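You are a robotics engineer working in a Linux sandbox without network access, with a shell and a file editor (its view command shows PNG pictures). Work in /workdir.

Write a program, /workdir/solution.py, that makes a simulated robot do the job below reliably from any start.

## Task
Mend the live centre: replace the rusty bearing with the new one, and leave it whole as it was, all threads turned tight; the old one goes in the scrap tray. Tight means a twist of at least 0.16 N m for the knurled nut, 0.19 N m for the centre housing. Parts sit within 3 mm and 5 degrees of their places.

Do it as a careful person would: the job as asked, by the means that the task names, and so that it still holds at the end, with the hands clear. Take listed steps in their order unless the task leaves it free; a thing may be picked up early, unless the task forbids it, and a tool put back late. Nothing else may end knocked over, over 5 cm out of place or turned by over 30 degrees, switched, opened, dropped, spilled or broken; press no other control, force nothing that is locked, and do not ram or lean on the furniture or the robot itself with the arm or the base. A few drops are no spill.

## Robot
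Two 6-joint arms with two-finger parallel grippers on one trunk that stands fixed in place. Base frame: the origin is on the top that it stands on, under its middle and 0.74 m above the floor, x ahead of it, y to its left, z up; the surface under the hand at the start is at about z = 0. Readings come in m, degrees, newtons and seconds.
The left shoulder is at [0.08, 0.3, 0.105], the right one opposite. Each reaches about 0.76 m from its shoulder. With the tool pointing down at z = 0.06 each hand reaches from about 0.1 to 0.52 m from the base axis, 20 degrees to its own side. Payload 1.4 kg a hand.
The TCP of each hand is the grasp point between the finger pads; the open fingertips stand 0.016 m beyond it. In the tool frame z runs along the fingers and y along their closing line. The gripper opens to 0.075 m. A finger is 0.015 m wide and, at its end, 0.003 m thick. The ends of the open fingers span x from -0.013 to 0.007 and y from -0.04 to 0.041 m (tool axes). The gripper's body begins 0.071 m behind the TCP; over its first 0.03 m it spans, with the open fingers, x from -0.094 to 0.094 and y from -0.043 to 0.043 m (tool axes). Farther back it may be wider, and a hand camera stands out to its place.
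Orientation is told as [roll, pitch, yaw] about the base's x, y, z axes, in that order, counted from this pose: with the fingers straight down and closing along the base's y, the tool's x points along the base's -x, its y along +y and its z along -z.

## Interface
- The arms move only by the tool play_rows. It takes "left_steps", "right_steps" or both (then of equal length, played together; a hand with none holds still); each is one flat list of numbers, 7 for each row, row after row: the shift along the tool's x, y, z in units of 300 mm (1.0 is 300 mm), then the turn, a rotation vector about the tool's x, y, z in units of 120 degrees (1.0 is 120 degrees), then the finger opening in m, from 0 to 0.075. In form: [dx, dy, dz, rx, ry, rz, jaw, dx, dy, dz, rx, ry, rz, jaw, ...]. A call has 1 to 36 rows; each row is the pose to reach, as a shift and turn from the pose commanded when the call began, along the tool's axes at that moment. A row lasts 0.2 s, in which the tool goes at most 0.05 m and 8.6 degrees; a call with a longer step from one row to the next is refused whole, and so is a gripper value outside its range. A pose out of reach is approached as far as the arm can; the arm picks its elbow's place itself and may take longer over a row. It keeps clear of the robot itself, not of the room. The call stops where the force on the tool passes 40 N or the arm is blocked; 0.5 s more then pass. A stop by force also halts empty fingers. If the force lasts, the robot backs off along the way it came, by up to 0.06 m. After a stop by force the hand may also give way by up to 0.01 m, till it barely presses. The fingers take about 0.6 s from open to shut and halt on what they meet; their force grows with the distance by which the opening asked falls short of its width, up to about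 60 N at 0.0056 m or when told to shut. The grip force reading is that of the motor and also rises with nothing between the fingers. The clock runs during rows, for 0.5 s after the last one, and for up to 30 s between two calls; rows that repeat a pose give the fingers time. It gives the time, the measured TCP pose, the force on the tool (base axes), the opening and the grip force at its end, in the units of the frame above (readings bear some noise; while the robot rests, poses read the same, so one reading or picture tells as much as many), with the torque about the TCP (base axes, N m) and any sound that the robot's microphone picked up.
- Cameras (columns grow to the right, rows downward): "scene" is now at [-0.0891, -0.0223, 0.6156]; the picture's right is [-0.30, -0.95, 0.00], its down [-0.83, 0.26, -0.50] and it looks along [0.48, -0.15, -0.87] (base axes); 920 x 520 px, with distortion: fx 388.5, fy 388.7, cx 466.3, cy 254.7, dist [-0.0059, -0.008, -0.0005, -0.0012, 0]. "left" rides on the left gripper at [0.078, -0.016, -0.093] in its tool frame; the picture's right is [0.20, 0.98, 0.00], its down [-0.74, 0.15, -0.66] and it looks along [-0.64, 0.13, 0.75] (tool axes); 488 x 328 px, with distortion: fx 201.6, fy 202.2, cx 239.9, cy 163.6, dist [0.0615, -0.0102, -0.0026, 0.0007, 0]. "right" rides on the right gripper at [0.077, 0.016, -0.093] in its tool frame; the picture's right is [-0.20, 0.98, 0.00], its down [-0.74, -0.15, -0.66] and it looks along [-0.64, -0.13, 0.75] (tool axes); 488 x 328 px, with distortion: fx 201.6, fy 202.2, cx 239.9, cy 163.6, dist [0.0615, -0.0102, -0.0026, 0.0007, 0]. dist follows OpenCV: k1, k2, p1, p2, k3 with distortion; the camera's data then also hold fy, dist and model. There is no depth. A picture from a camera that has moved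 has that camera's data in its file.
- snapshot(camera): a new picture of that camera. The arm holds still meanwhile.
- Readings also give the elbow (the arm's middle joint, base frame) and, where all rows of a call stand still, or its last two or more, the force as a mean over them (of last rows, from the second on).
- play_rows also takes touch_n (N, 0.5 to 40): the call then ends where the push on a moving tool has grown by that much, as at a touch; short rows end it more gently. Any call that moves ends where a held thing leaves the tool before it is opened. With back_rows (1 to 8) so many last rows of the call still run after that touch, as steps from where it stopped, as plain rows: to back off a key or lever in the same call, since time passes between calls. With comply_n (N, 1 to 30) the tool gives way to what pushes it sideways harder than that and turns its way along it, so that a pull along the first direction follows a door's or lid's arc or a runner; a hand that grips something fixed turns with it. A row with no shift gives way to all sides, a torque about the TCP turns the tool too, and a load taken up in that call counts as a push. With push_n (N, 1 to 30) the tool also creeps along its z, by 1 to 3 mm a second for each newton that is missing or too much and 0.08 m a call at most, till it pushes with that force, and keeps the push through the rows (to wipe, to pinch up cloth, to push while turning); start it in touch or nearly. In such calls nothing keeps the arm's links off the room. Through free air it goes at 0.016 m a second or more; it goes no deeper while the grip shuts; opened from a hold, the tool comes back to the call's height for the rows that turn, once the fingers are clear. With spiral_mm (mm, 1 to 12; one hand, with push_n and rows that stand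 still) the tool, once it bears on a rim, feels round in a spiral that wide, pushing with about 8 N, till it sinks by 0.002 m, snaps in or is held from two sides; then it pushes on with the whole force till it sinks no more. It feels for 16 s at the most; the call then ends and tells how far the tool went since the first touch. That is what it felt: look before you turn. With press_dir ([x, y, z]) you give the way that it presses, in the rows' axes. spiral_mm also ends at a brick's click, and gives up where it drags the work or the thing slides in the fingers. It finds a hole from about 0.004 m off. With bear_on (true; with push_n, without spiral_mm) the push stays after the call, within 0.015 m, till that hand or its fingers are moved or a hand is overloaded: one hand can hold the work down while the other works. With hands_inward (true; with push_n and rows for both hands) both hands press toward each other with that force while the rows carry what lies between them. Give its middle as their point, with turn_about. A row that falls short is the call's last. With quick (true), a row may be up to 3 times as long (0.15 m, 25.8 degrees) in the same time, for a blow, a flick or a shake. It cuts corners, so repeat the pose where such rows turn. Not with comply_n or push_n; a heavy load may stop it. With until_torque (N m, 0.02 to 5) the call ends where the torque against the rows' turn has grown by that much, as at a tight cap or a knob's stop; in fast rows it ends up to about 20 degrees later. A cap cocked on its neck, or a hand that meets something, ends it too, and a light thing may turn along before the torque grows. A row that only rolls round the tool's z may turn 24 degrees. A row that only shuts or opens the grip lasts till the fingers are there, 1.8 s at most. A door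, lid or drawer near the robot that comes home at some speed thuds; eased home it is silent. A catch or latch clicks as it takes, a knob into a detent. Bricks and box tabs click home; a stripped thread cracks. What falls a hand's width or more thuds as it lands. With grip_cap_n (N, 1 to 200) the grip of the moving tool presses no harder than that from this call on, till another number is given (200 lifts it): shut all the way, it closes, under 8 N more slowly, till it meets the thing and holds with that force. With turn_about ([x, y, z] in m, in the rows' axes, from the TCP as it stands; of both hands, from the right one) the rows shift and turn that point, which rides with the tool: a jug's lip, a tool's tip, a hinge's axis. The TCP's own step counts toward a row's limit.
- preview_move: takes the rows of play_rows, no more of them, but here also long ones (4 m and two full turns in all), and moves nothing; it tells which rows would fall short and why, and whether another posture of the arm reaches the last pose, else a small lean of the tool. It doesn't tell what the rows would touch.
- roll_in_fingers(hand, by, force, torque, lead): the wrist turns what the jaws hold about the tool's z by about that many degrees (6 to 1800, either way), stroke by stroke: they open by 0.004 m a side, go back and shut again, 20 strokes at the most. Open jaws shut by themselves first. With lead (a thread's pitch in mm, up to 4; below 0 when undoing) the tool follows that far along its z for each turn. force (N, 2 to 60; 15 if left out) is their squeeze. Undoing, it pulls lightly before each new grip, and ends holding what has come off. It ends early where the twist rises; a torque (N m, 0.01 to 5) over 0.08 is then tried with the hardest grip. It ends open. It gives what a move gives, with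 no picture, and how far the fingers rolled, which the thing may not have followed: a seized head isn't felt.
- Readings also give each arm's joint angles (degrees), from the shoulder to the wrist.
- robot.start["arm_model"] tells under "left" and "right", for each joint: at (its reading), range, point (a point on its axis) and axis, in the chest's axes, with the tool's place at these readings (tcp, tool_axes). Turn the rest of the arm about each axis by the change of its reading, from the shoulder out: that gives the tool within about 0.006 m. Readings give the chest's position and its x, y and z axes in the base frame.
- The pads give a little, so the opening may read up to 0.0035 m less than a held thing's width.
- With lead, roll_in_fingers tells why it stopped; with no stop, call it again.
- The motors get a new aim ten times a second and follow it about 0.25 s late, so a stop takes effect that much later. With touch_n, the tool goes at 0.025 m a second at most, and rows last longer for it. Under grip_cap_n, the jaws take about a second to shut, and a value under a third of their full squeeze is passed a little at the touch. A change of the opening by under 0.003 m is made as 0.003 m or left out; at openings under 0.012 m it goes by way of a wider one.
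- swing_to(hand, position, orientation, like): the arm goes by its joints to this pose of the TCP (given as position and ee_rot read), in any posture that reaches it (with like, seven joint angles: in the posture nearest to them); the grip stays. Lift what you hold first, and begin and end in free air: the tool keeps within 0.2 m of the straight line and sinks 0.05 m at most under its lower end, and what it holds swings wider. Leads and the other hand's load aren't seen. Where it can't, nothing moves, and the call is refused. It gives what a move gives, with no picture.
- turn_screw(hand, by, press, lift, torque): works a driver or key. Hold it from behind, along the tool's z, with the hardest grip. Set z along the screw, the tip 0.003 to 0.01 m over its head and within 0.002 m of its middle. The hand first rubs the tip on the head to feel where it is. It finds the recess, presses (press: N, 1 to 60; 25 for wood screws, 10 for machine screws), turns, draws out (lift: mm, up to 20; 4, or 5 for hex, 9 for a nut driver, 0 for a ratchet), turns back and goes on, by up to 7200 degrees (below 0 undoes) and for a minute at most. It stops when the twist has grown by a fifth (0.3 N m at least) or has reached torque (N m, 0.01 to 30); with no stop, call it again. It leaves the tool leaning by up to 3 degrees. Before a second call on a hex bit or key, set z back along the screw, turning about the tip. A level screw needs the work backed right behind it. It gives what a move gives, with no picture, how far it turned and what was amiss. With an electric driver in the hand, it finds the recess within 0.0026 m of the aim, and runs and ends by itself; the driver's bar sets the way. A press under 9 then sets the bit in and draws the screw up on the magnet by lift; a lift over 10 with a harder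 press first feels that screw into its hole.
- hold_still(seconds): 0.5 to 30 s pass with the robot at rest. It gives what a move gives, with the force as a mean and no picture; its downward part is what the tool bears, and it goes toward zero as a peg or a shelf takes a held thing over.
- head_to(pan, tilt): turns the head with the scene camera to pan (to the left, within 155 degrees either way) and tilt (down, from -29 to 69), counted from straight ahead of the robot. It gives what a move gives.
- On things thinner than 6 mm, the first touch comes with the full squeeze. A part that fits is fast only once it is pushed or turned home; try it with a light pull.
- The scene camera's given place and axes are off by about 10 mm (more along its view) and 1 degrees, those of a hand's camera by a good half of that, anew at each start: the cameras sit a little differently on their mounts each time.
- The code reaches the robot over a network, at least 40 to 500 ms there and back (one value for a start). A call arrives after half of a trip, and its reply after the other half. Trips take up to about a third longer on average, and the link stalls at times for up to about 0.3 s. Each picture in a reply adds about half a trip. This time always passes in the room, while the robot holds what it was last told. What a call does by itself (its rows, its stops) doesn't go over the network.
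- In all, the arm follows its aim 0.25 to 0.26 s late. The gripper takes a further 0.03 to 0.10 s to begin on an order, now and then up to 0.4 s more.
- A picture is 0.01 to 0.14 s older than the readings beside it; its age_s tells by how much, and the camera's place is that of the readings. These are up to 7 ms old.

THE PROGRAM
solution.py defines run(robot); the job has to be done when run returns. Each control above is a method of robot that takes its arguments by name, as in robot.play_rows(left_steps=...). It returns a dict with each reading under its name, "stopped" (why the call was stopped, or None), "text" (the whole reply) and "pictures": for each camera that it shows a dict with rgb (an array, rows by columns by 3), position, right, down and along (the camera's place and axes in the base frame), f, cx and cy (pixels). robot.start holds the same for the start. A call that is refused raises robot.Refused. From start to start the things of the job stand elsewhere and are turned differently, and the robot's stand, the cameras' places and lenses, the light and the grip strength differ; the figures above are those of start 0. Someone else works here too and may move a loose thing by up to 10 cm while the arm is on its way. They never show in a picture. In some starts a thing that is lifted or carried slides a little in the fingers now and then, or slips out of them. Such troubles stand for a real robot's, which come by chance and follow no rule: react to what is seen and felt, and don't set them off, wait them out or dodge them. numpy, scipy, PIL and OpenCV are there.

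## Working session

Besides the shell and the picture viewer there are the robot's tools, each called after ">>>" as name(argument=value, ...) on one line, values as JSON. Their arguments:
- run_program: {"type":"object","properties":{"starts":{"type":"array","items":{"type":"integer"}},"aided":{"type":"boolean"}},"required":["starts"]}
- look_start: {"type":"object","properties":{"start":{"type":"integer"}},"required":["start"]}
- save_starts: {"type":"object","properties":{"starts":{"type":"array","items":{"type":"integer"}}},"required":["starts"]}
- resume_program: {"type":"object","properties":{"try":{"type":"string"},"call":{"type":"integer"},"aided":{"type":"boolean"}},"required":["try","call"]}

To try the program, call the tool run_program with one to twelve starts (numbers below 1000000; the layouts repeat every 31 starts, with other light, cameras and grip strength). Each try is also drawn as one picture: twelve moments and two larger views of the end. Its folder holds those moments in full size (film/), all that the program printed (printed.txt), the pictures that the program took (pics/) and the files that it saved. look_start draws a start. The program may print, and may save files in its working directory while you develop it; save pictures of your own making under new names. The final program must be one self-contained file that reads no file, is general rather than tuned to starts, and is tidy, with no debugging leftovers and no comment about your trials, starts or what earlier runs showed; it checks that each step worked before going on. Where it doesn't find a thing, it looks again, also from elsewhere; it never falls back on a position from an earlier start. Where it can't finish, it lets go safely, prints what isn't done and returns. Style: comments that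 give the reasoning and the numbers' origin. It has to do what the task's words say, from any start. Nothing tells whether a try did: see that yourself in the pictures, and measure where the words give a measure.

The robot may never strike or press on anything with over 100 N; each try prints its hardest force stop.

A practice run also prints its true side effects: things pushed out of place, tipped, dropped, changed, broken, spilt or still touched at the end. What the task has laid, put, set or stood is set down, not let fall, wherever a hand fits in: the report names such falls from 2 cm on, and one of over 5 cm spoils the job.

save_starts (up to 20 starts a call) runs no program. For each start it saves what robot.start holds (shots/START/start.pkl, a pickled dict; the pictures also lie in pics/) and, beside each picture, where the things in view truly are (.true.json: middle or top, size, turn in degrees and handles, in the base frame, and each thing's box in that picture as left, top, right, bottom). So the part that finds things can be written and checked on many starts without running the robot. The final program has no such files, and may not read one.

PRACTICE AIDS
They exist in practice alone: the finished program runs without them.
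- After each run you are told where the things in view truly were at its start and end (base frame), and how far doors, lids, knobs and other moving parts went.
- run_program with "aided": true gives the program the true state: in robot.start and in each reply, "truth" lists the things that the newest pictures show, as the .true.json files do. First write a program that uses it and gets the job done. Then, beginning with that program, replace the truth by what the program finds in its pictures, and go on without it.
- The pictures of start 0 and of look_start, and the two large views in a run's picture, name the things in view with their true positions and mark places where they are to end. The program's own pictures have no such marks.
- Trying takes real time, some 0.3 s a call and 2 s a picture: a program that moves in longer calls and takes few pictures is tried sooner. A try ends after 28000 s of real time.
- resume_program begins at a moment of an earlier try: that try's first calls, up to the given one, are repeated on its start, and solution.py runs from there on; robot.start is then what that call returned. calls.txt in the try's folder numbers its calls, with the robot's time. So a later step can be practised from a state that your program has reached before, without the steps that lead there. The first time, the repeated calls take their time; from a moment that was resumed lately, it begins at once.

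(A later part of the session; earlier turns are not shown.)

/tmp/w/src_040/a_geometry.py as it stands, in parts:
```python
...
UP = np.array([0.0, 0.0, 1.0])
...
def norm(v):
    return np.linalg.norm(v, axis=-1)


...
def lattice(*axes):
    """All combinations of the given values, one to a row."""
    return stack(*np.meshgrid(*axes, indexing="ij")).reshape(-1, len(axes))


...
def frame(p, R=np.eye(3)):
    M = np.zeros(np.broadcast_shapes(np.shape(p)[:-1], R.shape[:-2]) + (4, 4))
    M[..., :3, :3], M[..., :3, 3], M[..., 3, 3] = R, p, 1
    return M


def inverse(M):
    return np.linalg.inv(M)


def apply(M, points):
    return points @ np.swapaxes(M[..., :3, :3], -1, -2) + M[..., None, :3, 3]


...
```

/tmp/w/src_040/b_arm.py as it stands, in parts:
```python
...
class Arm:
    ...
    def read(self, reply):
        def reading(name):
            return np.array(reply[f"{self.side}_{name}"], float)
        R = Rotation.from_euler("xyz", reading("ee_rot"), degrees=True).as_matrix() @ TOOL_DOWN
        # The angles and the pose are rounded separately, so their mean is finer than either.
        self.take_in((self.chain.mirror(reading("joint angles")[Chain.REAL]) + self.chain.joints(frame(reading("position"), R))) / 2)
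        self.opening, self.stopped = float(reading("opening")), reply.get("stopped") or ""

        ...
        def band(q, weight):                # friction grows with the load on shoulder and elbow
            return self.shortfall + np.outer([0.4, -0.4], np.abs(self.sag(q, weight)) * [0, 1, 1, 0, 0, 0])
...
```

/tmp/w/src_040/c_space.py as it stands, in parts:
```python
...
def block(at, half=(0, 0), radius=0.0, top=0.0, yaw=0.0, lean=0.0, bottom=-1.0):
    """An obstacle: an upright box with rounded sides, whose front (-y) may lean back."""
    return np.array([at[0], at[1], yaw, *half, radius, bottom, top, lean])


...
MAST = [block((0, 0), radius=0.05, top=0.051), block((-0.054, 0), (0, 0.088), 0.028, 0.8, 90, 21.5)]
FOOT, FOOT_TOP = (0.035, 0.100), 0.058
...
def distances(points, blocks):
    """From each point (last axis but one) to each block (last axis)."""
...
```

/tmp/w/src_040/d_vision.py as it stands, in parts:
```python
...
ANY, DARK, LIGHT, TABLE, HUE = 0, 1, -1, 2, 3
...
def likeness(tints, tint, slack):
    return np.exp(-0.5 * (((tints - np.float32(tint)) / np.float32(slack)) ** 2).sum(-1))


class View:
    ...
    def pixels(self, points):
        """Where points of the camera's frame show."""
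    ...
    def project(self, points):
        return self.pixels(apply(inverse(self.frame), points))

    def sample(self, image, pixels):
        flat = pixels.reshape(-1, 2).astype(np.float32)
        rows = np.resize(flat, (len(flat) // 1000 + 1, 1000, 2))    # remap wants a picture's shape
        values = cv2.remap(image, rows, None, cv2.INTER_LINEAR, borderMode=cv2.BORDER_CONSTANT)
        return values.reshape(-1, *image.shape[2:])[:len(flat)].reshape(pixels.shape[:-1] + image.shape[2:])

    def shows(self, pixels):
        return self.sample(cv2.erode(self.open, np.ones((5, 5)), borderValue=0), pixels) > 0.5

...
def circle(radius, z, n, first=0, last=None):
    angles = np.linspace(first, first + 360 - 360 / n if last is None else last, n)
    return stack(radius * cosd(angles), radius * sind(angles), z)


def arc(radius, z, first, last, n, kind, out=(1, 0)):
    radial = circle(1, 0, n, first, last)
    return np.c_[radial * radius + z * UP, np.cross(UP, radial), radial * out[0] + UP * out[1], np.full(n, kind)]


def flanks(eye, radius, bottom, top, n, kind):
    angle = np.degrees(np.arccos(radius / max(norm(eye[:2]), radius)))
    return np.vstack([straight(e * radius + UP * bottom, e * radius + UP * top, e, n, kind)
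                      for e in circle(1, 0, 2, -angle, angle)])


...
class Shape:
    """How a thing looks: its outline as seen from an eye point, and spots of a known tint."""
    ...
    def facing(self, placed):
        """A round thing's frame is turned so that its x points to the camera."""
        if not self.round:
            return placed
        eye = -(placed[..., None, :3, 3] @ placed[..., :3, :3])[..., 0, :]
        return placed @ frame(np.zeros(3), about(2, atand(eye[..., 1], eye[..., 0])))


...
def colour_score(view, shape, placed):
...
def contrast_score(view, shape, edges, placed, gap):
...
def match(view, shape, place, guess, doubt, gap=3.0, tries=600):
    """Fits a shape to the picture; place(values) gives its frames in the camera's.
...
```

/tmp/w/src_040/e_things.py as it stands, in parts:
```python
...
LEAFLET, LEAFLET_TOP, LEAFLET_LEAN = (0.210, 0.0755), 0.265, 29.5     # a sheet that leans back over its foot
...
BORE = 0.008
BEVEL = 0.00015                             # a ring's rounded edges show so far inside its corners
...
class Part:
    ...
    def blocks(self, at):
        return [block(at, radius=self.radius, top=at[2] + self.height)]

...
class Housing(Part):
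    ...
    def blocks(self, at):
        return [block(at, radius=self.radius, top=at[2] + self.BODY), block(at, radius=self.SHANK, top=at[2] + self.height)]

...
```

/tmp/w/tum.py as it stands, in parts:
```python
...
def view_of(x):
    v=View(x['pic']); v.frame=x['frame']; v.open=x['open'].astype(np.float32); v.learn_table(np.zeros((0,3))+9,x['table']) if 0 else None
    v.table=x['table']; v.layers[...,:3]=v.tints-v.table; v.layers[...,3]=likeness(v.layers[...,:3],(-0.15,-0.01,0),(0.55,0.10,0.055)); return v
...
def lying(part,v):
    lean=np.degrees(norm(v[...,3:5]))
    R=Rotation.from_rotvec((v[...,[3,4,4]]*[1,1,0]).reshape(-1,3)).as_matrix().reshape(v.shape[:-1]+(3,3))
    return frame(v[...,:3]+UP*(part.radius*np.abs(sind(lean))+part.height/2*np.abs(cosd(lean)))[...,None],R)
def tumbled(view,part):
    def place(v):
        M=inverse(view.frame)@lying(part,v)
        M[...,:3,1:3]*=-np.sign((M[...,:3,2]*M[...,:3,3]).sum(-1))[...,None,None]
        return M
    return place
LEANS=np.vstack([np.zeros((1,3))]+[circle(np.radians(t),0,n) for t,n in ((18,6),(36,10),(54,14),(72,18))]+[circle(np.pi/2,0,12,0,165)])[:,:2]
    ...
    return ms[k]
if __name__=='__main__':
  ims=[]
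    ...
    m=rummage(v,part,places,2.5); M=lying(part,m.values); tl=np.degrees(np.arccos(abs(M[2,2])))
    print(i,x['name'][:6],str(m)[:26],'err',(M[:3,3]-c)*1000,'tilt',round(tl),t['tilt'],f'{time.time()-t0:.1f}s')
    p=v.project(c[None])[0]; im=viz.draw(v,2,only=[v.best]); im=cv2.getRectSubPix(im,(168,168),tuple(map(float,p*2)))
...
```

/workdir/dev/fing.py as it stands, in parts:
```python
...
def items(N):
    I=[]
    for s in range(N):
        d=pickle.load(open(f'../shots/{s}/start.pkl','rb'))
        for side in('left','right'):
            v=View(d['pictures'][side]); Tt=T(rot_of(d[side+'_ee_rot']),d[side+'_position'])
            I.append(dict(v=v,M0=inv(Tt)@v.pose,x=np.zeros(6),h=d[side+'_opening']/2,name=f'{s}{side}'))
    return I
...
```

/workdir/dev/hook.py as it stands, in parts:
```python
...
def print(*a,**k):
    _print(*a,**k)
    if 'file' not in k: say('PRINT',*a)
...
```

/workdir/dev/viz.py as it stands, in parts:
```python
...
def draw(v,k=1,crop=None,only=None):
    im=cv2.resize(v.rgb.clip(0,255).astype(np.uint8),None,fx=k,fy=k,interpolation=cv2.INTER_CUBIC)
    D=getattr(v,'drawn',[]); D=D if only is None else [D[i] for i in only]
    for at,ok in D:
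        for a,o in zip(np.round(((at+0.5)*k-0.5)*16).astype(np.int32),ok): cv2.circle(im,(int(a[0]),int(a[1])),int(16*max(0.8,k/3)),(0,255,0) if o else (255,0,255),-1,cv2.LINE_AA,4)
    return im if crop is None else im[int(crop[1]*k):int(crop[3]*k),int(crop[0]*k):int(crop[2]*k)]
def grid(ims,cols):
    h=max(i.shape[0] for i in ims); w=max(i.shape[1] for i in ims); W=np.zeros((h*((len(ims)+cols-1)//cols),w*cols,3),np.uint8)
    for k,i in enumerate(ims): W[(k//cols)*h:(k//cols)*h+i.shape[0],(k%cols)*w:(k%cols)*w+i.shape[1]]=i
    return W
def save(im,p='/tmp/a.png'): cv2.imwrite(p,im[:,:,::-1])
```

View /tmp/a.png

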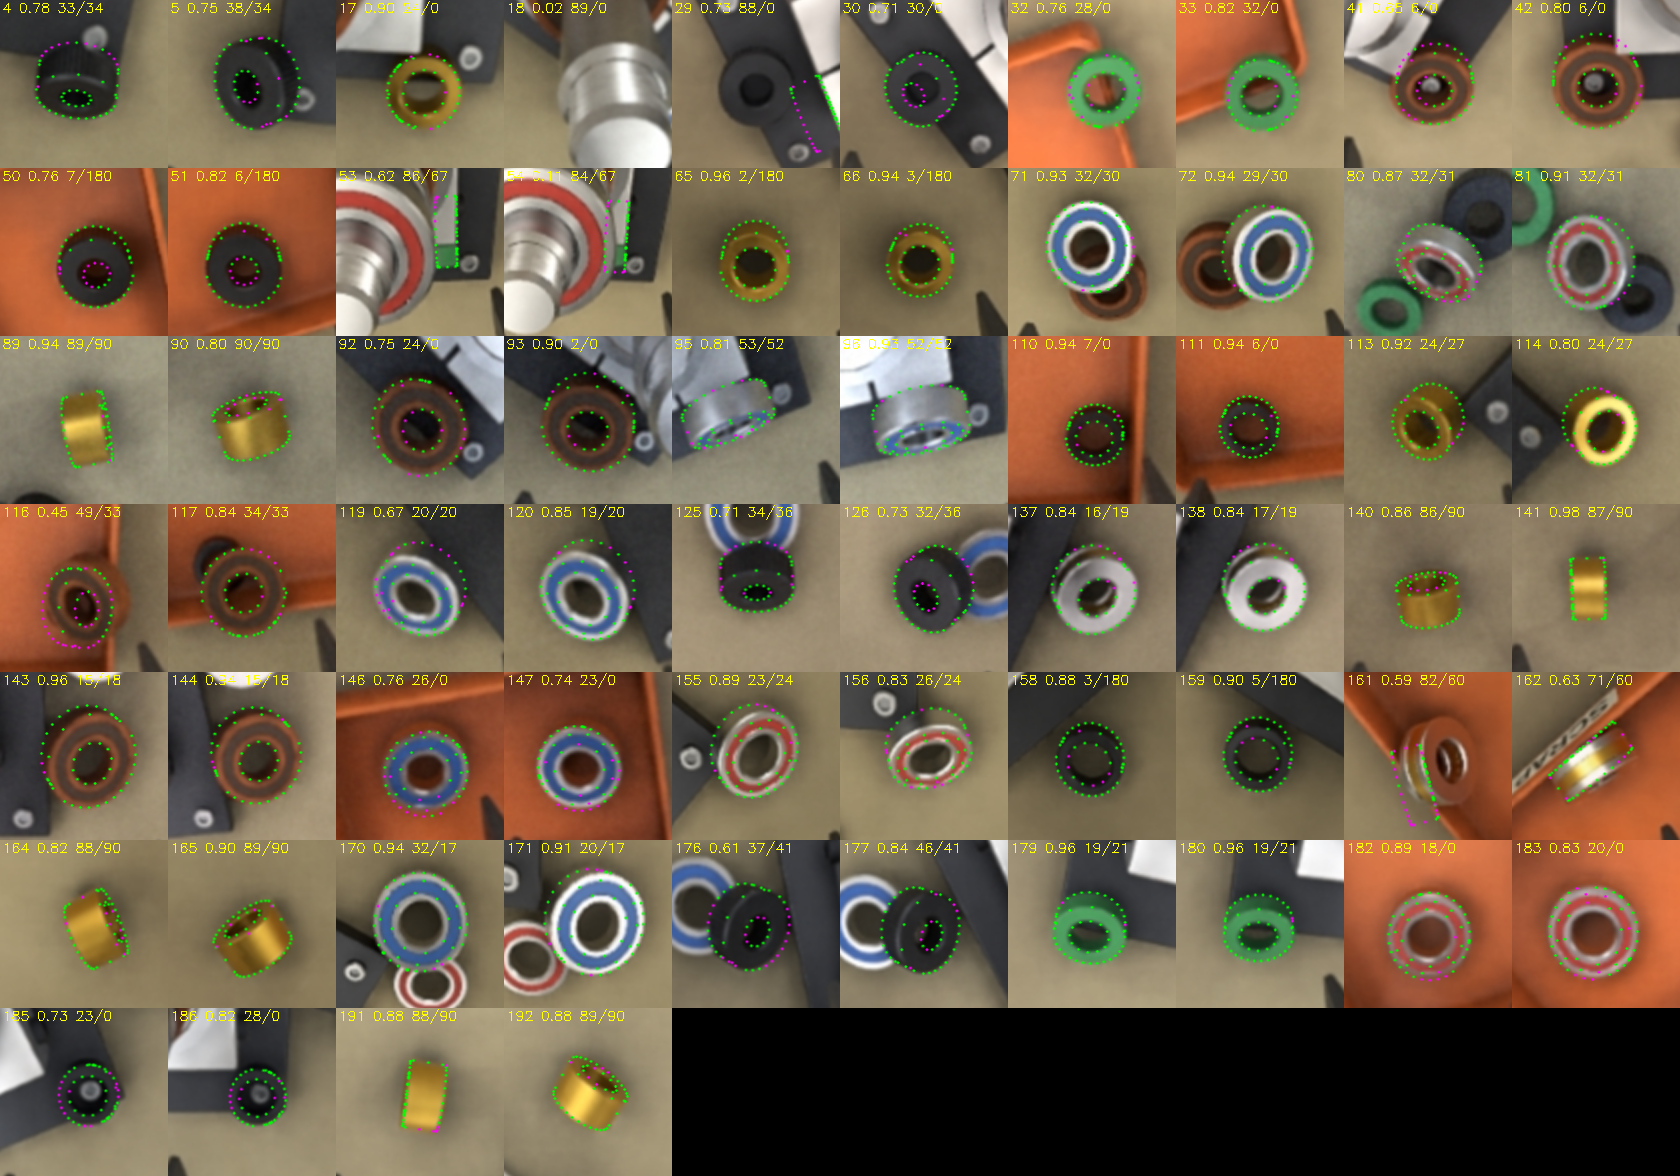

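```bash
cd /workdir; cat > /tmp/w/tum2.py <<'E'
exec(open('/tmp/w/tum.py').read().split('if __name__')[0])
import os
def tumbled_shape(s):
    r,h=s.radius-BEVEL,s.height/2
    bore=0.006 if s.turns else 0.0077
    face=[arc(s.band[1],h,0,330,12,HUE),arc(s.band[0],h,0,315,8,HUE,(-1,0))] if s.band and not s.drop else [arc(bore,h,0,315,8,ANY)]
    def outline(eye): return np.vstack([arc(r,-h,-75,75,12,ANY),arc(r,h,105,255,12,ANY),flanks(eye,r,-h,h,5,ANY),*face])
    spots=circle(np.mean(s.band),h,12) if s.band else circle((r+BORE)/2,0,12)
    return Shape(outline,spots,s.tint,(0.95,0.3,0.15),round=True)
def rummage(view,part,places,gap,keep=6,NP=300):
    shape,place=tumbled_shape(part),tumbled(view,part)
    like=likeness(view.layers[...,:3],shape.tint,shape.slack)*view.open
    centres=apply(inverse(view.frame),places+0.008*UP)
    inner,outer=(view.sample(like,view.pixels(centres[:,None]+circle(k*part.radius,0,12))).mean(-1) for k in (0.75,1.7))
    top=centres[np.argsort(outer*0.6-inner)[:NP]]
    rays=apply(view.frame,top)-view.frame[:3,3]
    hyp=np.vstack([np.c_[np.zeros((len(LEANS),3)),LEANS],[0,0,0.01,0,0],[0,0,0.004,0,0],[0,0,0.02,0,0]]); z=lying(part,hyp)[:,2,3]
    xy=view.frame[:2,3]+rays[:,None,:2]*((z-view.frame[2,3])/rays[:,2:])[...,None]
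    H=np.broadcast_to(hyp,(len(top),*hyp.shape)).copy(); H[...,:2]=xy; H=H.reshape(-1,5)
    placed=shape.facing(place(H))
    score=contrast_score(view,shape,shape.outline(np.array([0.1,0,0.1])),placed,gap)+colour_score(view,shape,placed)+0.05*(norm(H[:,3:])==0)
    ms=[]
    for _ in range(keep):
        best=H[score.argmax()]; ms.append(match(view,shape,place,best,[0.002,0.002,0.004,0.15,0.15],gap,tries=400))
        score[(norm(H[:,:2]-best[:2])<0.012)&(norm(H[:,3:]-best[3:])<0.3)]=-9
    k=int(np.argmax([2*m.outline+m.contrast+m.colour for m in ms])); view.best=len(view.drawn)-keep+k
    return ms[k]
def places_of(x,v,part):
    places=lattice(np.arange(-0.2,0.6,0.003),np.arange(-0.8,0.8,0.003),[0]); places=places[v.shows(v.project(places+0.008*UP))]
    f=x['fixture']; L=x['leaflet']
    bl=[*MAST,block((0.06,0.3),FOOT,0,FOOT_TOP),block((0.06,-0.3),FOOT,0,FOOT_TOP),block(L,LEAFLET,0,LEAFLET_TOP,L[3],LEAFLET_LEAN),block(f,radius=0.024,top=0.13)]
    for n,o in x['others'].items(): bl+=P[n].blocks(o*[1,1,0])
    h=next((y['truth'] for y in D if y['run']==x['run'] and 'hous' in y['name']),None)
    if h: bl.append(block(h['centre'],radius=0.09,top=0.16 if h['tilt']==0 else 0.05))
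    eye=v.frame[:3,3]; rays=places[:,None]+0.008*UP+(eye-places)[:,None]*(np.arange(0,0.15,0.015)/eye[2]).clip(max=1)[:,None]
    return places[distances(rays,bl).min((1,2))>0]
if __name__=='__main__':
  mode=sys.argv[1]; ims=[]; R=[]
  for i,x in enumerate(D):
    t=x['truth']
    if x['cam']!=sys.argv[2] or 'hous' in x['name'] or not t: continue
    odd=not(t['tilt'] in(0,180) and t['centre'][2]<0.008)
    if mode=='odd' and not odd: continue
    v=view_of(x); part=P[x['name']]; c=np.array(t['centre']); t0=time.time()
    places=places_of(x,v,part)
    if mode=='false': places=places[norm(places[:,:2]-c[:2])>0.04]
    if mode=='false' and i%2: continue
    if not len(places): continue
    m=rummage(v,part,places,2.5 if x['cam']=='hand' else 1.5); M=lying(part,m.values); tl=np.degrees(np.arccos(abs(M[2,2])))
    e=(M[:3,3]-c)*1000
    if mode=='odd' and (norm(e)>8 or m.merit<0.65 or x['cam']=='hand' and abs(tl-min(t['tilt'],180-t['tilt']))>12) or mode=='false' and m.merit>0.5: print(i,x['name'][:6],str(m)[:26],'err',e,'tilt',round(tl),t['tilt'],f'{time.time()-t0:.1f}s')
    R.append((m.merit,m.outline,m.contrast,m.colour,norm(e)))
    if mode=='false' and m.merit<0.5: continue
    k=2 if x['cam']=='hand' else 4
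    p=v.project(M[None,:3,3])[0]; im=viz.draw(v,k,only=[v.best]); im=cv2.getRectSubPix(im,(168,168),tuple(map(float,p*k)))
    cv2.putText(im,f"{i} {x['name'][:3]} {m.merit:.2f} {tl:.0f}/{t['tilt']}",(2,12),0,0.45,(255,255,0),1); ims.append(im)
  print(len(R),np.percentile(R,[10,50,90],axis=0))
  if ims: viz.save(viz.grid(ims,10),f'/tmp/{mode}_{sys.argv[2]}.png')
E
(python3 /tmp/w/tum2.py odd hand > /tmp/w/o1; python3 /tmp/w/tum2.py false hand >> /tmp/w/o1) & (python3 /tmp/w/tum2.py odd head > /tmp/w/o2; python3 /tmp/w/tum2.py false head >> /tmp/w/o2); wait; cat /tmp/w/o1 /tmp/w/o2; python3 -c "
import cv2,numpy as np
cv2.imwrite('/tmp/a.png',np.vstack([cv2.imread(f'/tmp/{n}.png') for n in ('false_hand','odd_head','false_head')]))"
```

```text
17 brass  [0.90: o0.90 c1.00 t0.93]  err [ 5.89  2.46 -6.29] tilt 26 0 0.5s
18 brass  [0.02: o0.61 c0.62 t0.01]  err [-94.62  13.68  -3.85] tilt 80 0 0.5s
29 knurle [0.79: o0.79 c0.79 t0.96]  err [ 2.33 -2.42 -2.44] tilt 18 0 0.4s
30 knurle [0.86: o0.86 c0.76 t0.99]  err [ 1.57 -2.87 -2.28] tilt 19 0 0.5s
42 rusty  [0.76: o0.76 c0.98 t0.94]  err [-0.43  0.53 -1.63] tilt 36 0 0.5s
50 knurle [0.86: o0.86 c0.99 t0.97]  err [ 2.05 -7.72 -1.  ] tilt 5 180 0.5s
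53 green  [0.55: o0.55 c0.70 t0.35]  err [-19.1    5.58  -9.6 ] tilt 56 67 0.5s
54 green  [0.06: o0.96 c0.96 t0.03]  err [425.54 607.66 -20.05] tilt 9 67 0.6s
93 rusty  [0.74: o0.74 c0.56 t0.54]  err [ -58.41 -260.65   -0.21] tilt 77 0 0.5s
95 new be [0.53: o0.67 c0.56 t0.27]  err [-334.95  738.15  -19.59] tilt 5 52 0.5s
116 rusty  [0.69: o0.69 c0.89 t0.62]  err [ 2.4  -9.4  -9.82] tilt 6 33 0.6s
117 rusty  [0.86: o0.86 c0.94 t0.90]  err [  9.72  -4.12 -12.23] tilt 19 33 0.6s
147 new be [0.80: o0.80 c1.00 t0.73]  err [ 8.03 -5.55 -6.34] tilt 28 0 0.7s
161 thrust [0.88: o0.88 c0.84 t0.73]  err [-213.34 -247.55   -7.32] tilt 32 60 0.4s
162 thrust [0.75: o0.75 c0.85 t0.92]  err [  30.7  -261.56    4.08] tilt 29 60 0.6s
182 red be [0.89: o0.89 c0.98 t0.85]  err [ 3.56 -5.35 -2.85] tilt 21 0 0.5s
183 red be [0.89: o0.89 c1.00 t0.78]  err [ 4.24 -0.59 -1.39] tilt 22 0 0.5s
185 distan [0.69: o0.69 c0.73 t0.96]  err [-3.43  3.7  -7.27] tilt 25 0 0.4s
186 distan [0.69: o0.69 c0.84 t0.94]  err [-316.41  -89.37   -1.87] tilt 86 0 0.6s
60 [[  0.69   0.73   0.76   0.54   2.31]
 [  0.87   0.88   0.96   0.86   4.52]
 [  0.95   0.95   1.     0.96 112.45]]
14 distan [0.86: o0.86 c0.73 t0.97]  err [125.62  55.04   6.44] tilt 36 0 0.5s
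20 rusty  [0.58: o0.58 c0.49 t0.53]  err [ 166.34 -180.04    8.45] tilt 29 0 0.5s
30 knurle [0.76: o0.76 c0.80 t0.96]  err [40.26  7.17 -4.  ] tilt 70 0 0.4s
38 distan [0.58: o0.58 c0.61 t0.61]  err [ -14.27 -111.94    9.01] tilt 43 0 0.5s
42 rusty  [0.68: o0.68 c0.63 t0.56]  err [69.53 81.35  2.72] tilt 61 0 0.4s
50 knurle [0.71: o0.71 c0.93 t0.86]  err [-390.98 -219.23    6.39] tilt 20 180 0.5s
60 distan [0.59: o0.59 c0.65 t0.98]  err [-91.16  85.83   6.86] tilt 53 0 0.5s
62 thrust [0.72: o0.72 c0.88 t0.88]  err [ 84.5  -98.71   7.88] tilt 43 0 0.5s
68 rusty  [0.72: o0.72 c0.63 t0.53]  err [116.83  45.69   8.52] tilt 37 0 0.6s
78 knurle [0.68: o0.68 c0.68 t0.97]  err [-32.91 132.34  10.96] tilt 50 0 0.6s
80 red be [0.56: o0.56 c0.47 t0.74]  err [-323.92 -206.57   -3.99] tilt 16 31 0.6s
86 thrust [0.70: o0.70 c0.81 t0.89]  err [115.81 -26.02  10.01] tilt 36 0 0.4s
92 rusty  [0.69: o0.69 c0.63 t0.49]  err [ -23.82 -185.04   -5.48] tilt 33 0 0.5s
96 new be [0.57: o0.57 c0.44 t0.32]  err [-266.2   346.31  -13.17] tilt 34 52 0.7s
102 knurle [0.85: o0.85 c0.88 t0.86]  err [-268.83  159.59    6.92] tilt 88 0 0.5s
110 distan [0.60: o0.60 c0.59 t0.92]  err [-360.46 -331.67    4.99] tilt 89 0 0.5s
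116 rusty  [0.67: o0.67 c0.59 t0.65]  err [-322.36 -251.12  -11.46] tilt 27 33 0.5s
126 knurle [0.71: o0.71 c0.93 t0.89]  err [-299.01  155.8     0.21] tilt 88 36 0.5s
138 thrust [0.79: o0.79 c0.82 t0.96]  err [42.63 47.67 -2.41] tilt 86 19 0.5s
146 new be [0.68: o0.68 c0.53 t0.78]  err [ 245.09 -295.15   13.65] tilt 18 0 0.6s
152 knurle [0.86: o0.86 c0.85 t0.97]  err [-69.62 -54.58   9.  ] tilt 63 0 0.5s
158 distan [0.97: o0.97 c0.92 t0.57]  err [ 179.12 -571.95    1.54] tilt 12 180 0.6s
162 thrust [0.73: o0.73 c0.84 t0.92]  err [  33.31 -261.05    4.33] tilt 29 60 0.5s
176 knurle [0.65: o0.65 c0.64 t0.97]  err [69.81 -0.67  2.39] tilt 72 41 0.4s
182 red be [0.67: o0.73 c0.45 t0.75]  err [ -89.28 -393.39    0.68] tilt 21 0 0.6s
186 distan [0.67: o0.67 c0.84 t0.95]  err [-321.75  -89.     -4.18] tilt 86 0 0.5s
188 thrust [0.73: o0.73 c0.87 t0.92]  err [  52.95 -488.82   22.71] tilt 22 0 0.5s
194 rusty  [0.62: o0.62 c0.60 t0.41]  err [ 259.44 -424.26    7.63] tilt 16 0 0.4s
58 [[  0.02   0.33   0.39   0.01  84.13]
 [  0.47   0.66   0.63   0.54 189.5 ]
 [  0.74   0.86   0.93   0.96 506.4 ]]
16 brass  [0.76: o0.76 c0.61 t0.42]  err [   0.49 -976.42   -6.07] tilt 39 0 1.1s
28 knurle [0.83: o0.83 c0.76 t0.97]  err [-3.52  4.12 10.13] tilt 2 0 0.9s
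31 green  [0.90: o0.90 c0.97 t0.70]  err [ 11.12 -17.09 -21.69] tilt 3 0 1.0s
52 green  [0.95: o0.95 c0.89 t0.88]  err [ 5.06 -2.36 -9.07] tilt 66 67 0.8s
79 red be [0.63: o0.63 c0.52 t0.37]  err [ 1.54 -2.92 -3.47] tilt 26 31 1.1s
91 rusty  [0.86: o0.86 c0.96 t0.92]  err [ 2.61 -3.09 -7.38] tilt 13 0 1.1s
94 new be [0.94: o0.94 c0.81 t0.84]  err [ 5.01 -1.95 -9.05] tilt 50 52 1.4s
109 distan [0.67: o0.67 c0.79 t0.92]  err [ 305.46 -365.28    7.97] tilt 72 0 1.3s
115 rusty  [0.93: o0.93 c0.82 t0.79]  err [  7.    -7.58 -13.64] tilt 36 33 1.5s
118 new be [0.40: o0.40 c0.32 t0.78]  err [ 356.61 -573.7     2.98] tilt 42 20 1.3s
142 rusty  [1.00: o1.00 c0.77 t0.97]  err [-5.64  0.87 13.64] tilt 4 18 1.1s
160 thrust [0.64: o0.64 c0.88 t0.92]  err [ 22.81 295.36   2.52] tilt 65 60 1.2s
163 brass  [0.21: o0.86 c0.68 t0.10]  err [ 83.06 198.82   2.08] tilt 50 90 1.2s
175 knurle [0.82: o0.82 c0.61 t0.95]  err [ 394.97 -579.89    4.91] tilt 81 41 0.9s
184 distan [0.66: o0.66 c0.64 t0.88]  err [ 305.36 -468.91   -2.82] tilt 50 0 1.0s
31 [[  0.64   0.66   0.61   0.53   2.4 ]
 [  0.86   0.86   0.88   0.83   7.5 ]
 [  1.     1.     0.98   0.97 559.58]]
12 distan [0.68: o0.68 c0.72 t0.98]  err [ 473.72 -916.61    5.62] tilt 50 0 1.5s
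16 brass  [0.76: o0.76 c0.61 t0.42]  err [   0.49 -976.42   -6.07] tilt 39 0 1.0s
28 knurle [0.59: o0.59 c0.63 t0.90]  err [333.44 891.17  -2.08] tilt 54 0 1.0s
40 rusty  [0.88: o0.88 c0.89 t0.44]  err [413.34 -63.19   3.15] tilt 77 0 1.3s
58 distan [0.64: o0.64 c0.72 t0.86]  err [-96.35 198.54   3.4 ] tilt 59 0 0.9s
76 knurle [0.60: o0.60 c0.68 t0.97]  err [-39.89 141.96   9.14] tilt 80 0 0.9s
82 distan [0.67: o0.67 c0.78 t0.92]  err [ 360.92 1268.07    7.11] tilt 27 0 1.3s
100 knurle [0.59: o0.59 c0.73 t0.87]  err [-181.51 -630.08    9.31] tilt 52 0 0.8s
106 red be [0.59: o0.59 c0.48 t0.42]  err [ 107.56 -519.83   10.11] tilt 63 0 1.1s
136 thrust [0.69: o0.69 c0.71 t0.90]  err [83.93 36.01  5.19] tilt 89 19 0.8s
142 rusty  [0.79: o0.79 c0.76 t0.66]  err [  11.64 -361.06    3.62] tilt 60 18 0.9s
160 thrust [0.67: o0.67 c0.88 t0.92]  err [ 22.88 295.38   2.43] tilt 65 60 0.8s
166 rusty  [0.86: o0.86 c0.70 t0.81]  err [-123.1  -555.09    3.69] tilt 70 0 0.8s
184 distan [0.66: o0.66 c0.64 t0.88]  err [ 305.37 -468.9    -2.82] tilt 50 0 0.8s
190 brass  [0.59: o0.79 c0.90 t0.30]  err [409.83 122.76   5.27] tilt 58 90 0.8s
30 [[  0.1    0.41   0.39   0.05 238.65]
 [  0.55   0.62   0.68   0.65 511.89]
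 [  0.76   0.86   0.86   0.92 954.  ]]
```

View /tmp/a.png

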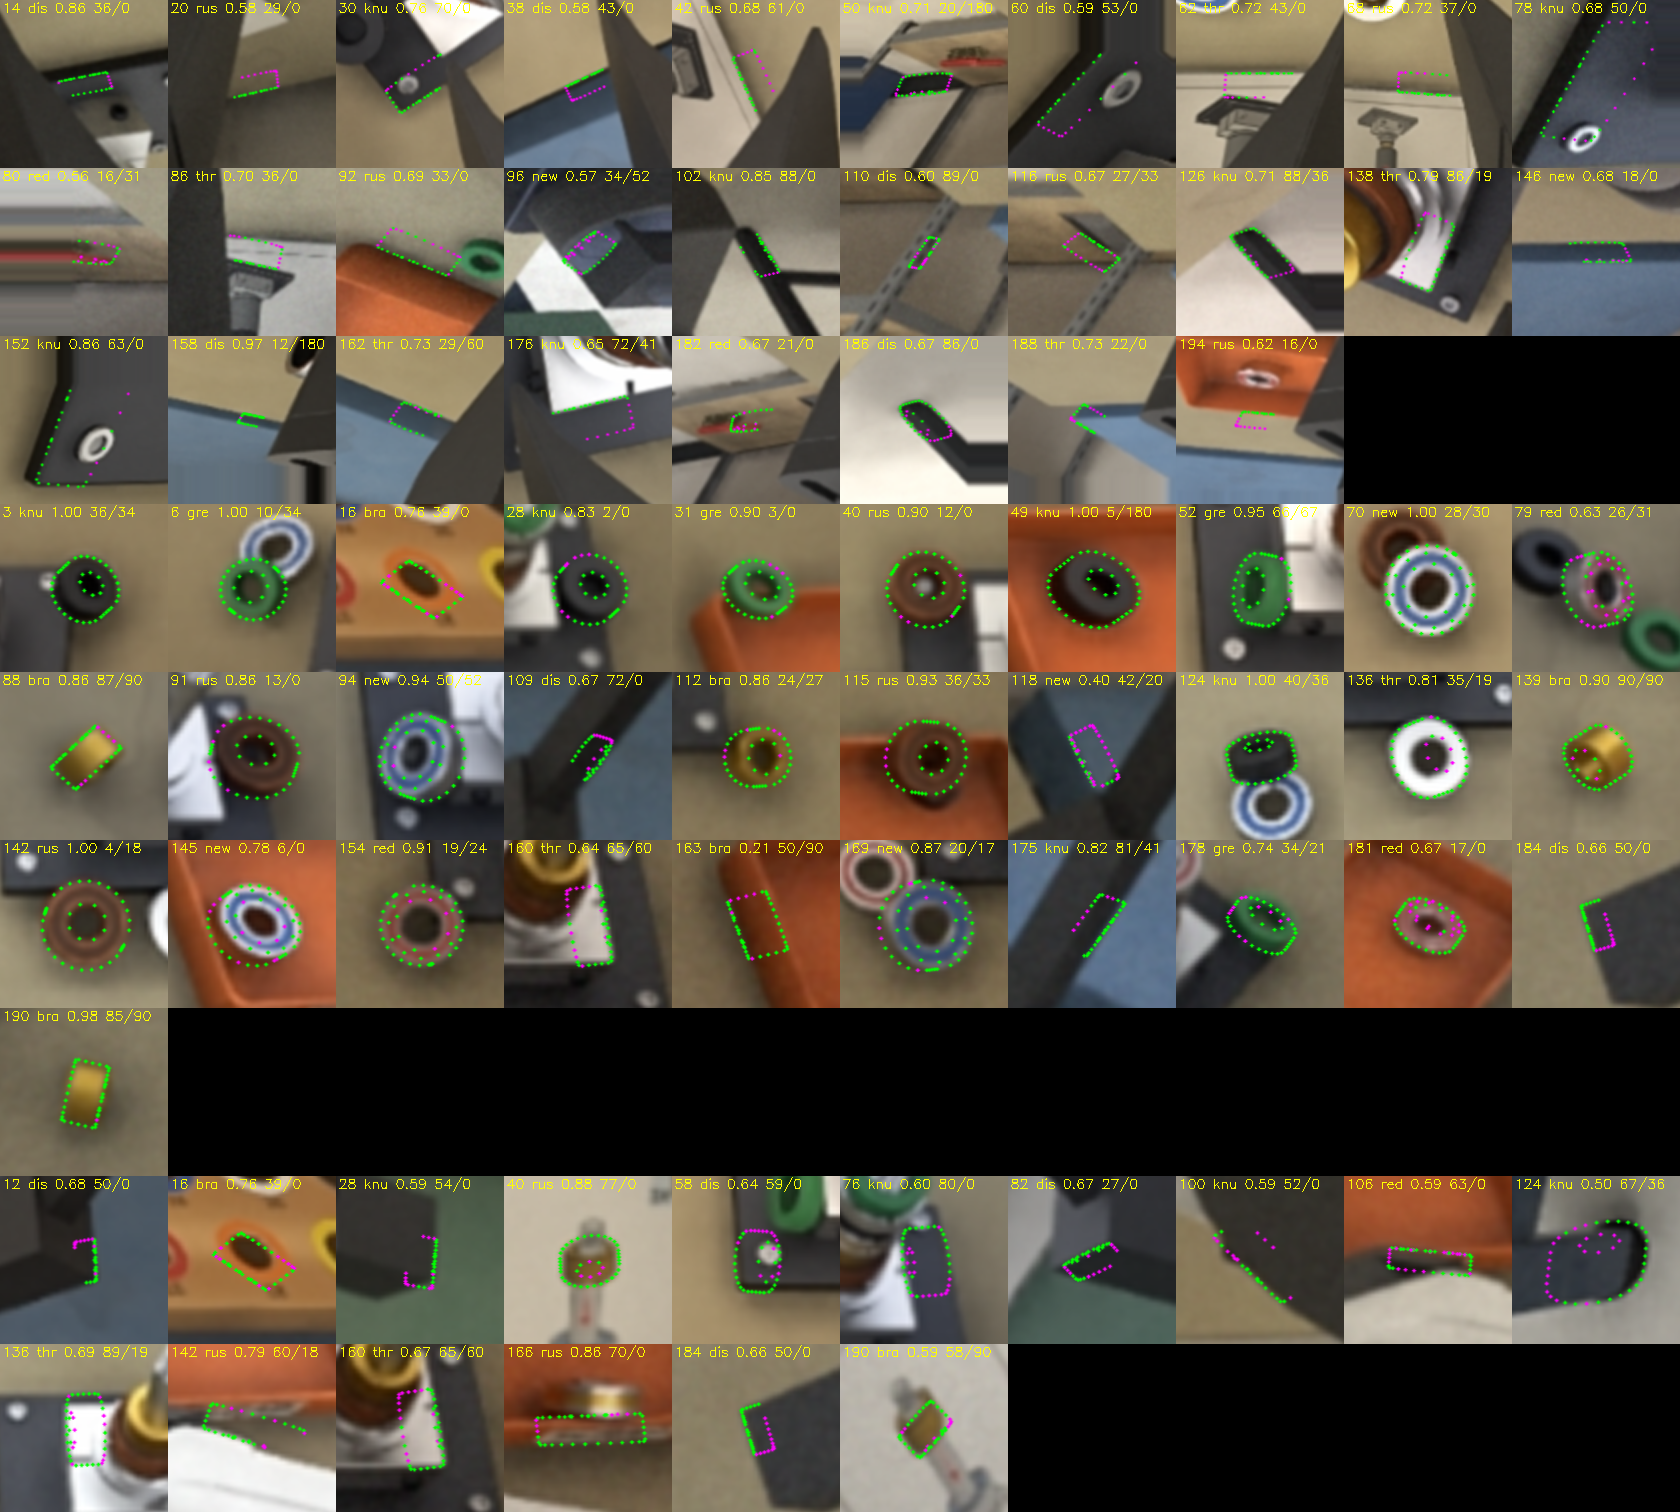

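```bash
cd /workdir; python3 - <<'E'
import glob,re,numpy as np,collections
M=collections.defaultdict(list); S=collections.defaultdict(list)
for f in glob.glob('runs/03[0-27]_*/out.txt'):
    if '037_start77' in f: continue
    for l in open(f):
        m=re.match(r'  (loose|spy) (.*?) \[([-\d.]+): o([-\d.]+) c([-\d.]+) t([-\d.]+)',l)
        if m: (M if m[1]=='loose' else S)[m[2]].append([float(x) for x in m.groups()[2:]])
for T in M,S:
  for k,v in T.items():
    v=np.array(v); print(k,len(v),np.sort(v[:,0])[:16],np.median(v,0))
  print()
E
cat >> /tmp/w/tum2.py <<'E'
E
python3 - <<'E'
s=open('/tmp/w/tum2.py').read()
s=s.replace("""    k=int(np.argmax([2*m.outline+m.contrast+m.colour for m in ms]))""","""    for m in ms: m.outline-=0.2*edge_on(place(m.values)); m.contrast=(m.contrast+0.1)/1.5; m.colour*=0.8
    k=int(np.argmax([2*m.merit+m.outline+m.contrast+m.colour for m in ms]))""")
s=s.replace("+0.05*(norm(H[:,3:])==0)","+0.05*(norm(H[:,3:])==0)-0.15*edge_on(placed)")
s=s.replace("def places_of","def edge_on(M): return -(M[...,:3,2]*M[...,:3,3]).sum(-1)<0.3*norm(M[...,:3,3])\nfrom scipy.spatial import cKDTree\nFREE={}\ndef free_of(run):\n    if run not in FREE:\n        v=view_of(next(y for y in D if y['run']==run and y['cam']=='head')); spots = lattice(np.arange(-0.15, 0.5, 0.015), np.arange(-0.75, 0.75, 0.015), [0]); around = np.vstack([circle(r, 0, 12) for r in (0.01, 0.028, 0.045)])\n        FREE[run]=spots[v.sample(v.layers[..., 3], v.project(spots[:, None] + around)).min(1) > 0.55]\n    return FREE[run]\ndef places_of")
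s=s.replace("    f=x['fixture']; L=x['leaflet']\n","    f=x['fixture']; L=x['leaflet']\n    places=places[(cKDTree(free_of(x['run'])).query(places)[0]<0.075)|(norm(places-f[:3])<0.1)|(norm(places[:,:2]-(x['tray'] if x['tray'] is not None else f)[:2])<0.1)]\n    if x['cam']=='hand': places=places[norm(places-v.frame[:3,3])<0.35]\n")
s=s.replace("block(L,LEAFLET,0,LEAFLET_TOP,L[3],LEAFLET_LEAN),","").replace("    return places[distances(rays,bl).min((1,2))>0]","    bl.append(block(L,LEAFLET,0,LEAFLET_TOP,L[3],LEAFLET_LEAN))\n    return places[distances(rays,bl).min((1,2))>0] if len(places) else places")
open('/tmp/w/tum2.py','w').write(s)
E
(python3 /tmp/w/tum2.py odd hand > /tmp/w/o1; python3 /tmp/w/tum2.py false hand >> /tmp/w/o1) & (python3 /tmp/w/tum2.py odd head > /tmp/w/o2; python3 /tmp/w/tum2.py false head >> /tmp/w/o2); wait; cat /tmp/w/o1 /tmp/w/o2
```

```text
new bearing 69 [-0.01  0.    0.    0.11  0.54  0.55  0.58  0.59  0.62  0.63  0.63  0.85
  0.87  0.89  0.92  0.92] [1.   1.   1.   0.58]
brass spacer 41 [0.   0.02 0.02 0.79 0.82 0.85 0.85 0.88 0.88 0.88 0.88 0.88 0.88 0.88
 0.88 0.88] [0.91 0.91 0.95 0.86]
thrust race 38 [0.   0.78 0.78 0.78 0.78 0.78 0.78 0.78 0.81 0.84 0.84 0.84 0.84 0.84
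 0.84 0.86] [0.86  0.86  1.    0.905]
distance ring 36 [0.91 0.91 0.91 0.91 0.91 0.91 0.91 0.94 0.94 0.94 0.94 0.94 0.94 0.94
 0.97 0.97] [0.97  0.97  0.975 0.96 ]
red bearing 39 [0.01 1.   1.   1.   1.   1.   1.   1.   1.   1.   1.   1.   1.   1.
 1.   1.  ] [1.   1.   0.91 0.81]
green seal 37 [0.   0.91 0.91 0.94 0.94 0.94 0.94 0.94 0.94 0.94 0.94 0.97 0.97 0.97
 0.97 0.97] [0.97 0.97 1.   0.96]
knurled nut 51 [0.   0.42 0.82 0.82 0.85 0.85 0.85 0.85 0.85 0.85 0.85 0.85 0.85 0.88
 0.88 0.88] [0.88 0.88 0.97 0.97]
centre housing 98 [0.11 0.15 0.15 0.17 0.18 0.22 0.24 0.24 0.25 0.25 0.26 0.28 0.49 0.5
 0.5  0.51] [0.675 0.675 0.71  0.81 ]
rusty bearing 5 [0.94 0.94 0.97 0.97 1.  ] [0.97 0.97 0.99 0.87]

new bearing 53 [0.16 0.62 0.7  0.7  0.73 0.76 0.76 0.76 0.78 0.84 0.84 0.86 0.89 0.92
 0.92 0.95] [1.   1.   0.92 0.93]
brass spacer 4 [0.08 0.94 0.97 0.97] [0.955 0.955 0.915 0.635]
red bearing 3 [0.22 0.41 0.56] [0.41 0.81 0.37 0.21]
knurled nut 5 [0.3  0.36 0.48 0.71 1.  ] [0.48 0.48 0.47 0.88]
centre housing 143 [0.09 0.11 0.12 0.12 0.14 0.16 0.17 0.17 0.17 0.17 0.17 0.17 0.17 0.18
 0.19 0.19] [0.33 0.33 0.41 0.74]
green seal 1 [1.] [1.   1.   1.   0.77]
thrust race 1 [0.73] [0.73 0.73 1.   0.74]

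17 brass  [0.90: o0.90 c0.73 t0.74]  err [ 5.89  2.46 -6.29] tilt 26 0 0.4s
18 brass  [0.02: o0.50 c0.38 t0.01]  err [77.5  88.73 12.4 ] tilt 22 0 0.5s
29 knurle [0.79: o0.79 c0.59 t0.77]  err [ 2.32 -2.41 -2.48] tilt 18 0 0.5s
30 knurle [0.86: o0.86 c0.57 t0.79]  err [ 1.57 -2.87 -2.28] tilt 19 0 0.5s
42 rusty  [0.76: o0.76 c0.72 t0.75]  err [-0.43  0.53 -1.63] tilt 36 0 0.5s
50 knurle [0.86: o0.86 c0.73 t0.77]  err [ 2.05 -7.72 -1.  ] tilt 5 180 0.6s
53 green  [0.32: o0.50 c0.62 t0.16]  err [-19.26  11.26 -12.88] tilt 35 67 0.4s
54 green  [0.12: o0.45 c0.54 t0.06]  err [-21.9   -1.06 -12.56] tilt 85 67 0.5s
93 rusty  [0.37: o0.37 c0.45 t0.45]  err [ -57.15 -215.61    2.65] tilt 90 0 0.6s
95 new be [0.33: o0.33 c0.32 t0.20]  err [ -5.19 -10.36 -12.22] tilt 39 52 0.6s
116 rusty  [0.64: o0.64 c0.64 t0.54]  err [ 2.1  -8.71 -6.71] tilt 9 33 0.4s
117 rusty  [0.86: o0.86 c0.69 t0.72]  err [  9.72  -4.12 -12.23] tilt 19 33 0.6s
147 new be [0.80: o0.80 c0.73 t0.58]  err [ 8.03 -5.55 -6.34] tilt 28 0 0.5s
161 thrust [0.28: o0.28 c0.32 t0.44]  err [  37.2  -102.34   -4.19] tilt 46 60 0.4s
162 thrust [0.76: o0.76 c0.58 t0.40]  err [-2.72 -3.11 -1.97] tilt 89 60 0.4s
182 red be [0.89: o0.89 c0.72 t0.68]  err [ 3.56 -5.35 -2.85] tilt 21 0 0.5s
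183 red be [0.89: o0.89 c0.73 t0.62]  err [ 4.24 -0.59 -1.39] tilt 22 0 0.5s
185 distan [0.69: o0.69 c0.55 t0.77]  err [-3.43  3.7  -7.27] tilt 25 0 0.6s
60 [[ 0.62  0.63  0.56  0.43  2.31]
 [ 0.84  0.85  0.71  0.68  4.52]
 [ 0.95  0.95  0.73  0.77 16.22]]
14 distan [0.63: o0.63 c0.55 t0.77]  err [131.65  55.94   2.12] tilt 36 0 0.4s
68 rusty  [0.58: o0.58 c0.49 t0.43]  err [114.97  45.84   9.96] tilt 37 0 0.4s
78 knurle [0.52: o0.52 c0.53 t0.79]  err [-48.14 132.33  10.5 ] tilt 50 0 0.5s
92 rusty  [0.51: o0.51 c0.49 t0.40]  err [ -24.42 -181.96   -3.46] tilt 33 0 0.5s
102 knurle [0.52: o0.52 c0.42 t0.77]  err [-192.27   -9.23    5.27] tilt 57 0 0.4s
126 knurle [0.61: o0.61 c0.64 t0.61]  err [-152.58  109.99    6.4 ] tilt 43 36 0.5s
152 knurle [0.66: o0.66 c0.63 t0.78]  err [-69.62 -54.58   9.  ] tilt 63 0 0.6s
188 thrust [0.75: o0.75 c0.72 t0.63]  err [ 35.52 114.43  11.47] tilt 81 0 0.5s
58 [[  0.01   0.26   0.28   0.01  44.29]
 [  0.33   0.38   0.46   0.31 120.06]
 [  0.52   0.57   0.62   0.77 222.42]]
16 brass  [0.09: o0.48 c0.51 t0.04]  err [  10.81 -311.3   -11.14] tilt 4 0 0.9s
28 knurle [0.83: o0.83 c0.57 t0.78]  err [-3.52  4.12 10.13] tilt 2 0 0.9s
31 green  [0.90: o0.90 c0.71 t0.56]  err [ 11.12 -17.09 -21.69] tilt 3 0 0.8s
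52 green  [0.95: o0.95 c0.66 t0.70]  err [ 5.06 -2.36 -9.07] tilt 66 67 0.8s
79 red be [0.59: o0.63 c0.41 t0.30]  err [ 1.54 -2.92 -3.47] tilt 26 31 1.0s
91 rusty  [0.86: o0.86 c0.71 t0.73]  err [ 2.61 -3.09 -7.38] tilt 13 0 0.9s
94 new be [0.91: o0.94 c0.61 t0.67]  err [ 5.01 -1.95 -9.05] tilt 50 52 1.2s
109 distan [0.55: o0.55 c0.48 t0.69]  err [-13.99 311.12   7.47] tilt 8 0 0.9s
115 rusty  [0.92: o0.93 c0.61 t0.63]  err [  7.    -7.58 -13.64] tilt 36 33 0.7s
160 thrust [0.54: o0.54 c0.64 t0.78]  err [ 24.79 293.3   -0.98] tilt 68 60 0.8s
163 brass  [0.10: o0.50 c0.53 t0.05]  err [ 35.26 159.38  -0.17] tilt 83 90 0.8s
175 knurle [0.55: o0.55 c0.49 t0.75]  err [ 52.85 -15.08  -0.04] tilt 61 41 0.8s
31 [[  0.55   0.55   0.49   0.42   1.44]
 [  0.86   0.86   0.64   0.66   4.79]
 [  1.     1.     0.72   0.78 163.24]]
12 distan [0.67: o0.67 c0.51 t0.76]  err [ 416.38 -568.25    9.73] tilt 69 0 0.8s
28 knurle [0.55: o0.55 c0.50 t0.77]  err [-283.78  462.05    0.89] tilt 66 0 1.0s
58 distan [0.62: o0.62 c0.72 t0.78]  err [ -24.97 -178.72    0.63] tilt 6 0 0.7s
76 knurle [0.52: o0.52 c0.50 t0.77]  err [-40.98 143.09   7.58] tilt 84 0 0.9s
82 distan [0.55: o0.55 c0.51 t0.71]  err [ 14.6  309.92   6.56] tilt 51 0 0.7s
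94 new be [0.53: o0.56 c0.35 t0.38]  err [ 34.83  -7.11 -10.82] tilt 90 52 0.9s
100 knurle [0.60: o0.60 c0.51 t0.72]  err [ 80.56 -71.57   7.36] tilt 27 0 0.9s
136 thrust [0.51: o0.51 c0.61 t0.79]  err [ 58.31 -14.79   6.61] tilt 76 19 0.8s
142 rusty  [0.63: o0.63 c0.57 t0.54]  err [   7.37 -365.96    2.57] tilt 57 18 0.9s
160 thrust [0.51: o0.51 c0.65 t0.77]  err [ 24.68 293.67  -0.26] tilt 67 60 0.8s
166 rusty  [0.52: o0.52 c0.48 t0.48]  err [-111.19 -563.63    2.78] tilt 21 0 0.9s
184 distan [0.55: o0.55 c0.52 t0.75]  err [ 63.06 -65.76  -3.  ] tilt 40 0 0.9s
30 [[  0.07   0.31   0.32   0.04 106.33]
 [  0.35   0.51   0.49   0.45 347.47]
 [  0.6    0.62   0.59   0.77 633.77]]
```

```bash
cd /workdir; cat /tmp/w/l4.py; echo ------; cat /tmp/w/reach3.py; ls /tmp/w/*.py | tr '\n' ' '
```

```text
import sys,pickle,builtins; sys.path[:0]=['/workdir/dev','/workdir/dev/src']
builtins.say=lambda *a:None
from g_job import *
class R: start=pickle.load(open('/workdir/shots/4/start.pkl','rb'))
J=Job(R); J.fixture=np.array([0.212,-0.156,0,-45.]); J.leaflet=np.array([3,0,0,0.]); J.wall=block((5,5))
for p in J.parts: p.mounted=False
def blocks(arm):
    b=J.blocks(arm); del b[4]; other=J.other(arm); return b+[block(other.base-[0.06,0],(0.06,0),0.045,0.7,bottom=0.1)]
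T=np.array([-40,-34,-30,-20,-10,0,10,20,30,40,46]); Y=np.arange(-115,116,10)
c=np.array([float(sys.argv[1]),float(sys.argv[2]),0])
for arm in J.arms[::-1]:
  print(arm.side,'bearing',arm.bearing_to(c))
  rows=[]
  for offs in ([(0,0)],[(x,y) for x in (-0.004,0,0.004) for y in (-0.004,0,0.004)]):
    arm.span=0.047; yaw,tilt=lattice(Y,T).T; ab=arm.bearing_to(c)+yaw
    r=np.max([clearance(arm,placing(c+np.outer([0.002,0.03],UP),TIPS_POINT+[*o,0],ab[:,None],tilt[:,None]),blocks(arm),3).min(-1) for o in offs],0).reshape(len(Y),-1); rows.append(r)
  print('     ',*[f'{t:3d}' for t in T],'  |',*[f'{t:3d}' for t in T])
  for i,y in enumerate(Y): print(f'{y:5d}',*[f'{max(v*1000,-99):3.0f}' for v in rows[0][i]],'  |',*[f'{max(v*1000,-99):3.0f}' for v in rows[1][i]])
------
exec(open('/tmp/w/reach2.py').read().split("T=(0,")[0])
xs=np.arange(-0.045,0.16,0.015); ys=np.arange(-0.30,0.01,0.015); P=lattice(xs,ys,[0])
T=(0,-10,10,-20,20,-30,30,-34,40,46); Y=np.arange(-115,116,10)
def hook(arm,c,span):
    arm.span=span
    return np.max([stances(arm,c[:,None]+np.outer([0.009,0.025],UP),TIPS_POINT+[0,s*span/2,0],blocks(arm),tilts=T,yaws=Y)[:,2] for s in ({-1,1} if span else {1})],0)
for name,f in [('closed',lambda a,c:hook(a,c,0)),('one finger',lambda a,c:hook(a,c,0.075))]:
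    r=np.array([np.concatenate([f(arm,c) for c in np.array_split(P,30)]) for arm in J.arms]).reshape(2,len(xs),len(ys))
    print(name); print('      '+''.join(f'{y*100:4.0f}' for y in ys[::-1]))
    for i in range(len(xs))[::-1]:
        print(f'{xs[i]*100:5.1f} '+''.join(('   .' if r[1,i,j]>0.016 else f'{max(r[1,i,j]*1000,-99):4.0f}') for j in range(len(ys))[::-1]))
/tmp/w/aims.py /tmp/w/balks.py /tmp/w/band.py /tmp/w/basin.py /tmp/w/dips.py /tmp/w/e1.py /tmp/w/e2.py /tmp/w/e3.py /tmp/w/e30.py /tmp/w/e31.py /tmp/w/e4.py /tmp/w/e40.py /tmp/w/e41.py /tmp/w/ed1.py /tmp/w/ed2.py /tmp/w/fitb.py /tmp/w/fitb2.py /tmp/w/fitc.py /tmp/w/fitd.py /tmp/w/headnew.py /tmp/w/hyst.py /tmp/w/hyst2.py /tmp/w/hyst3.py /tmp/w/l4.py /tmp/w/l4b.py /tmp/w/mast.py /tmp/w/mast2.py /tmp/w/mv.py /tmp/w/nut.py /tmp/w/oddm.py /tmp/w/oddset.py /tmp/w/p4.py /tmp/w/pre.py /tmp/w/r1.py /tmp/w/r2.py /tmp/w/reach2.py /tmp/w/reach3.py /tmp/w/reachmap.py /tmp/w/sh.py /tmp/w/show.py /tmp/w/sl.py /tmp/w/slips.py /tmp/w/snaps.py /tmp/w/sw.py /tmp/w/t99.py /tmp/w/thr.py /tmp/w/tum.py /tmp/w/tum2.py 
```

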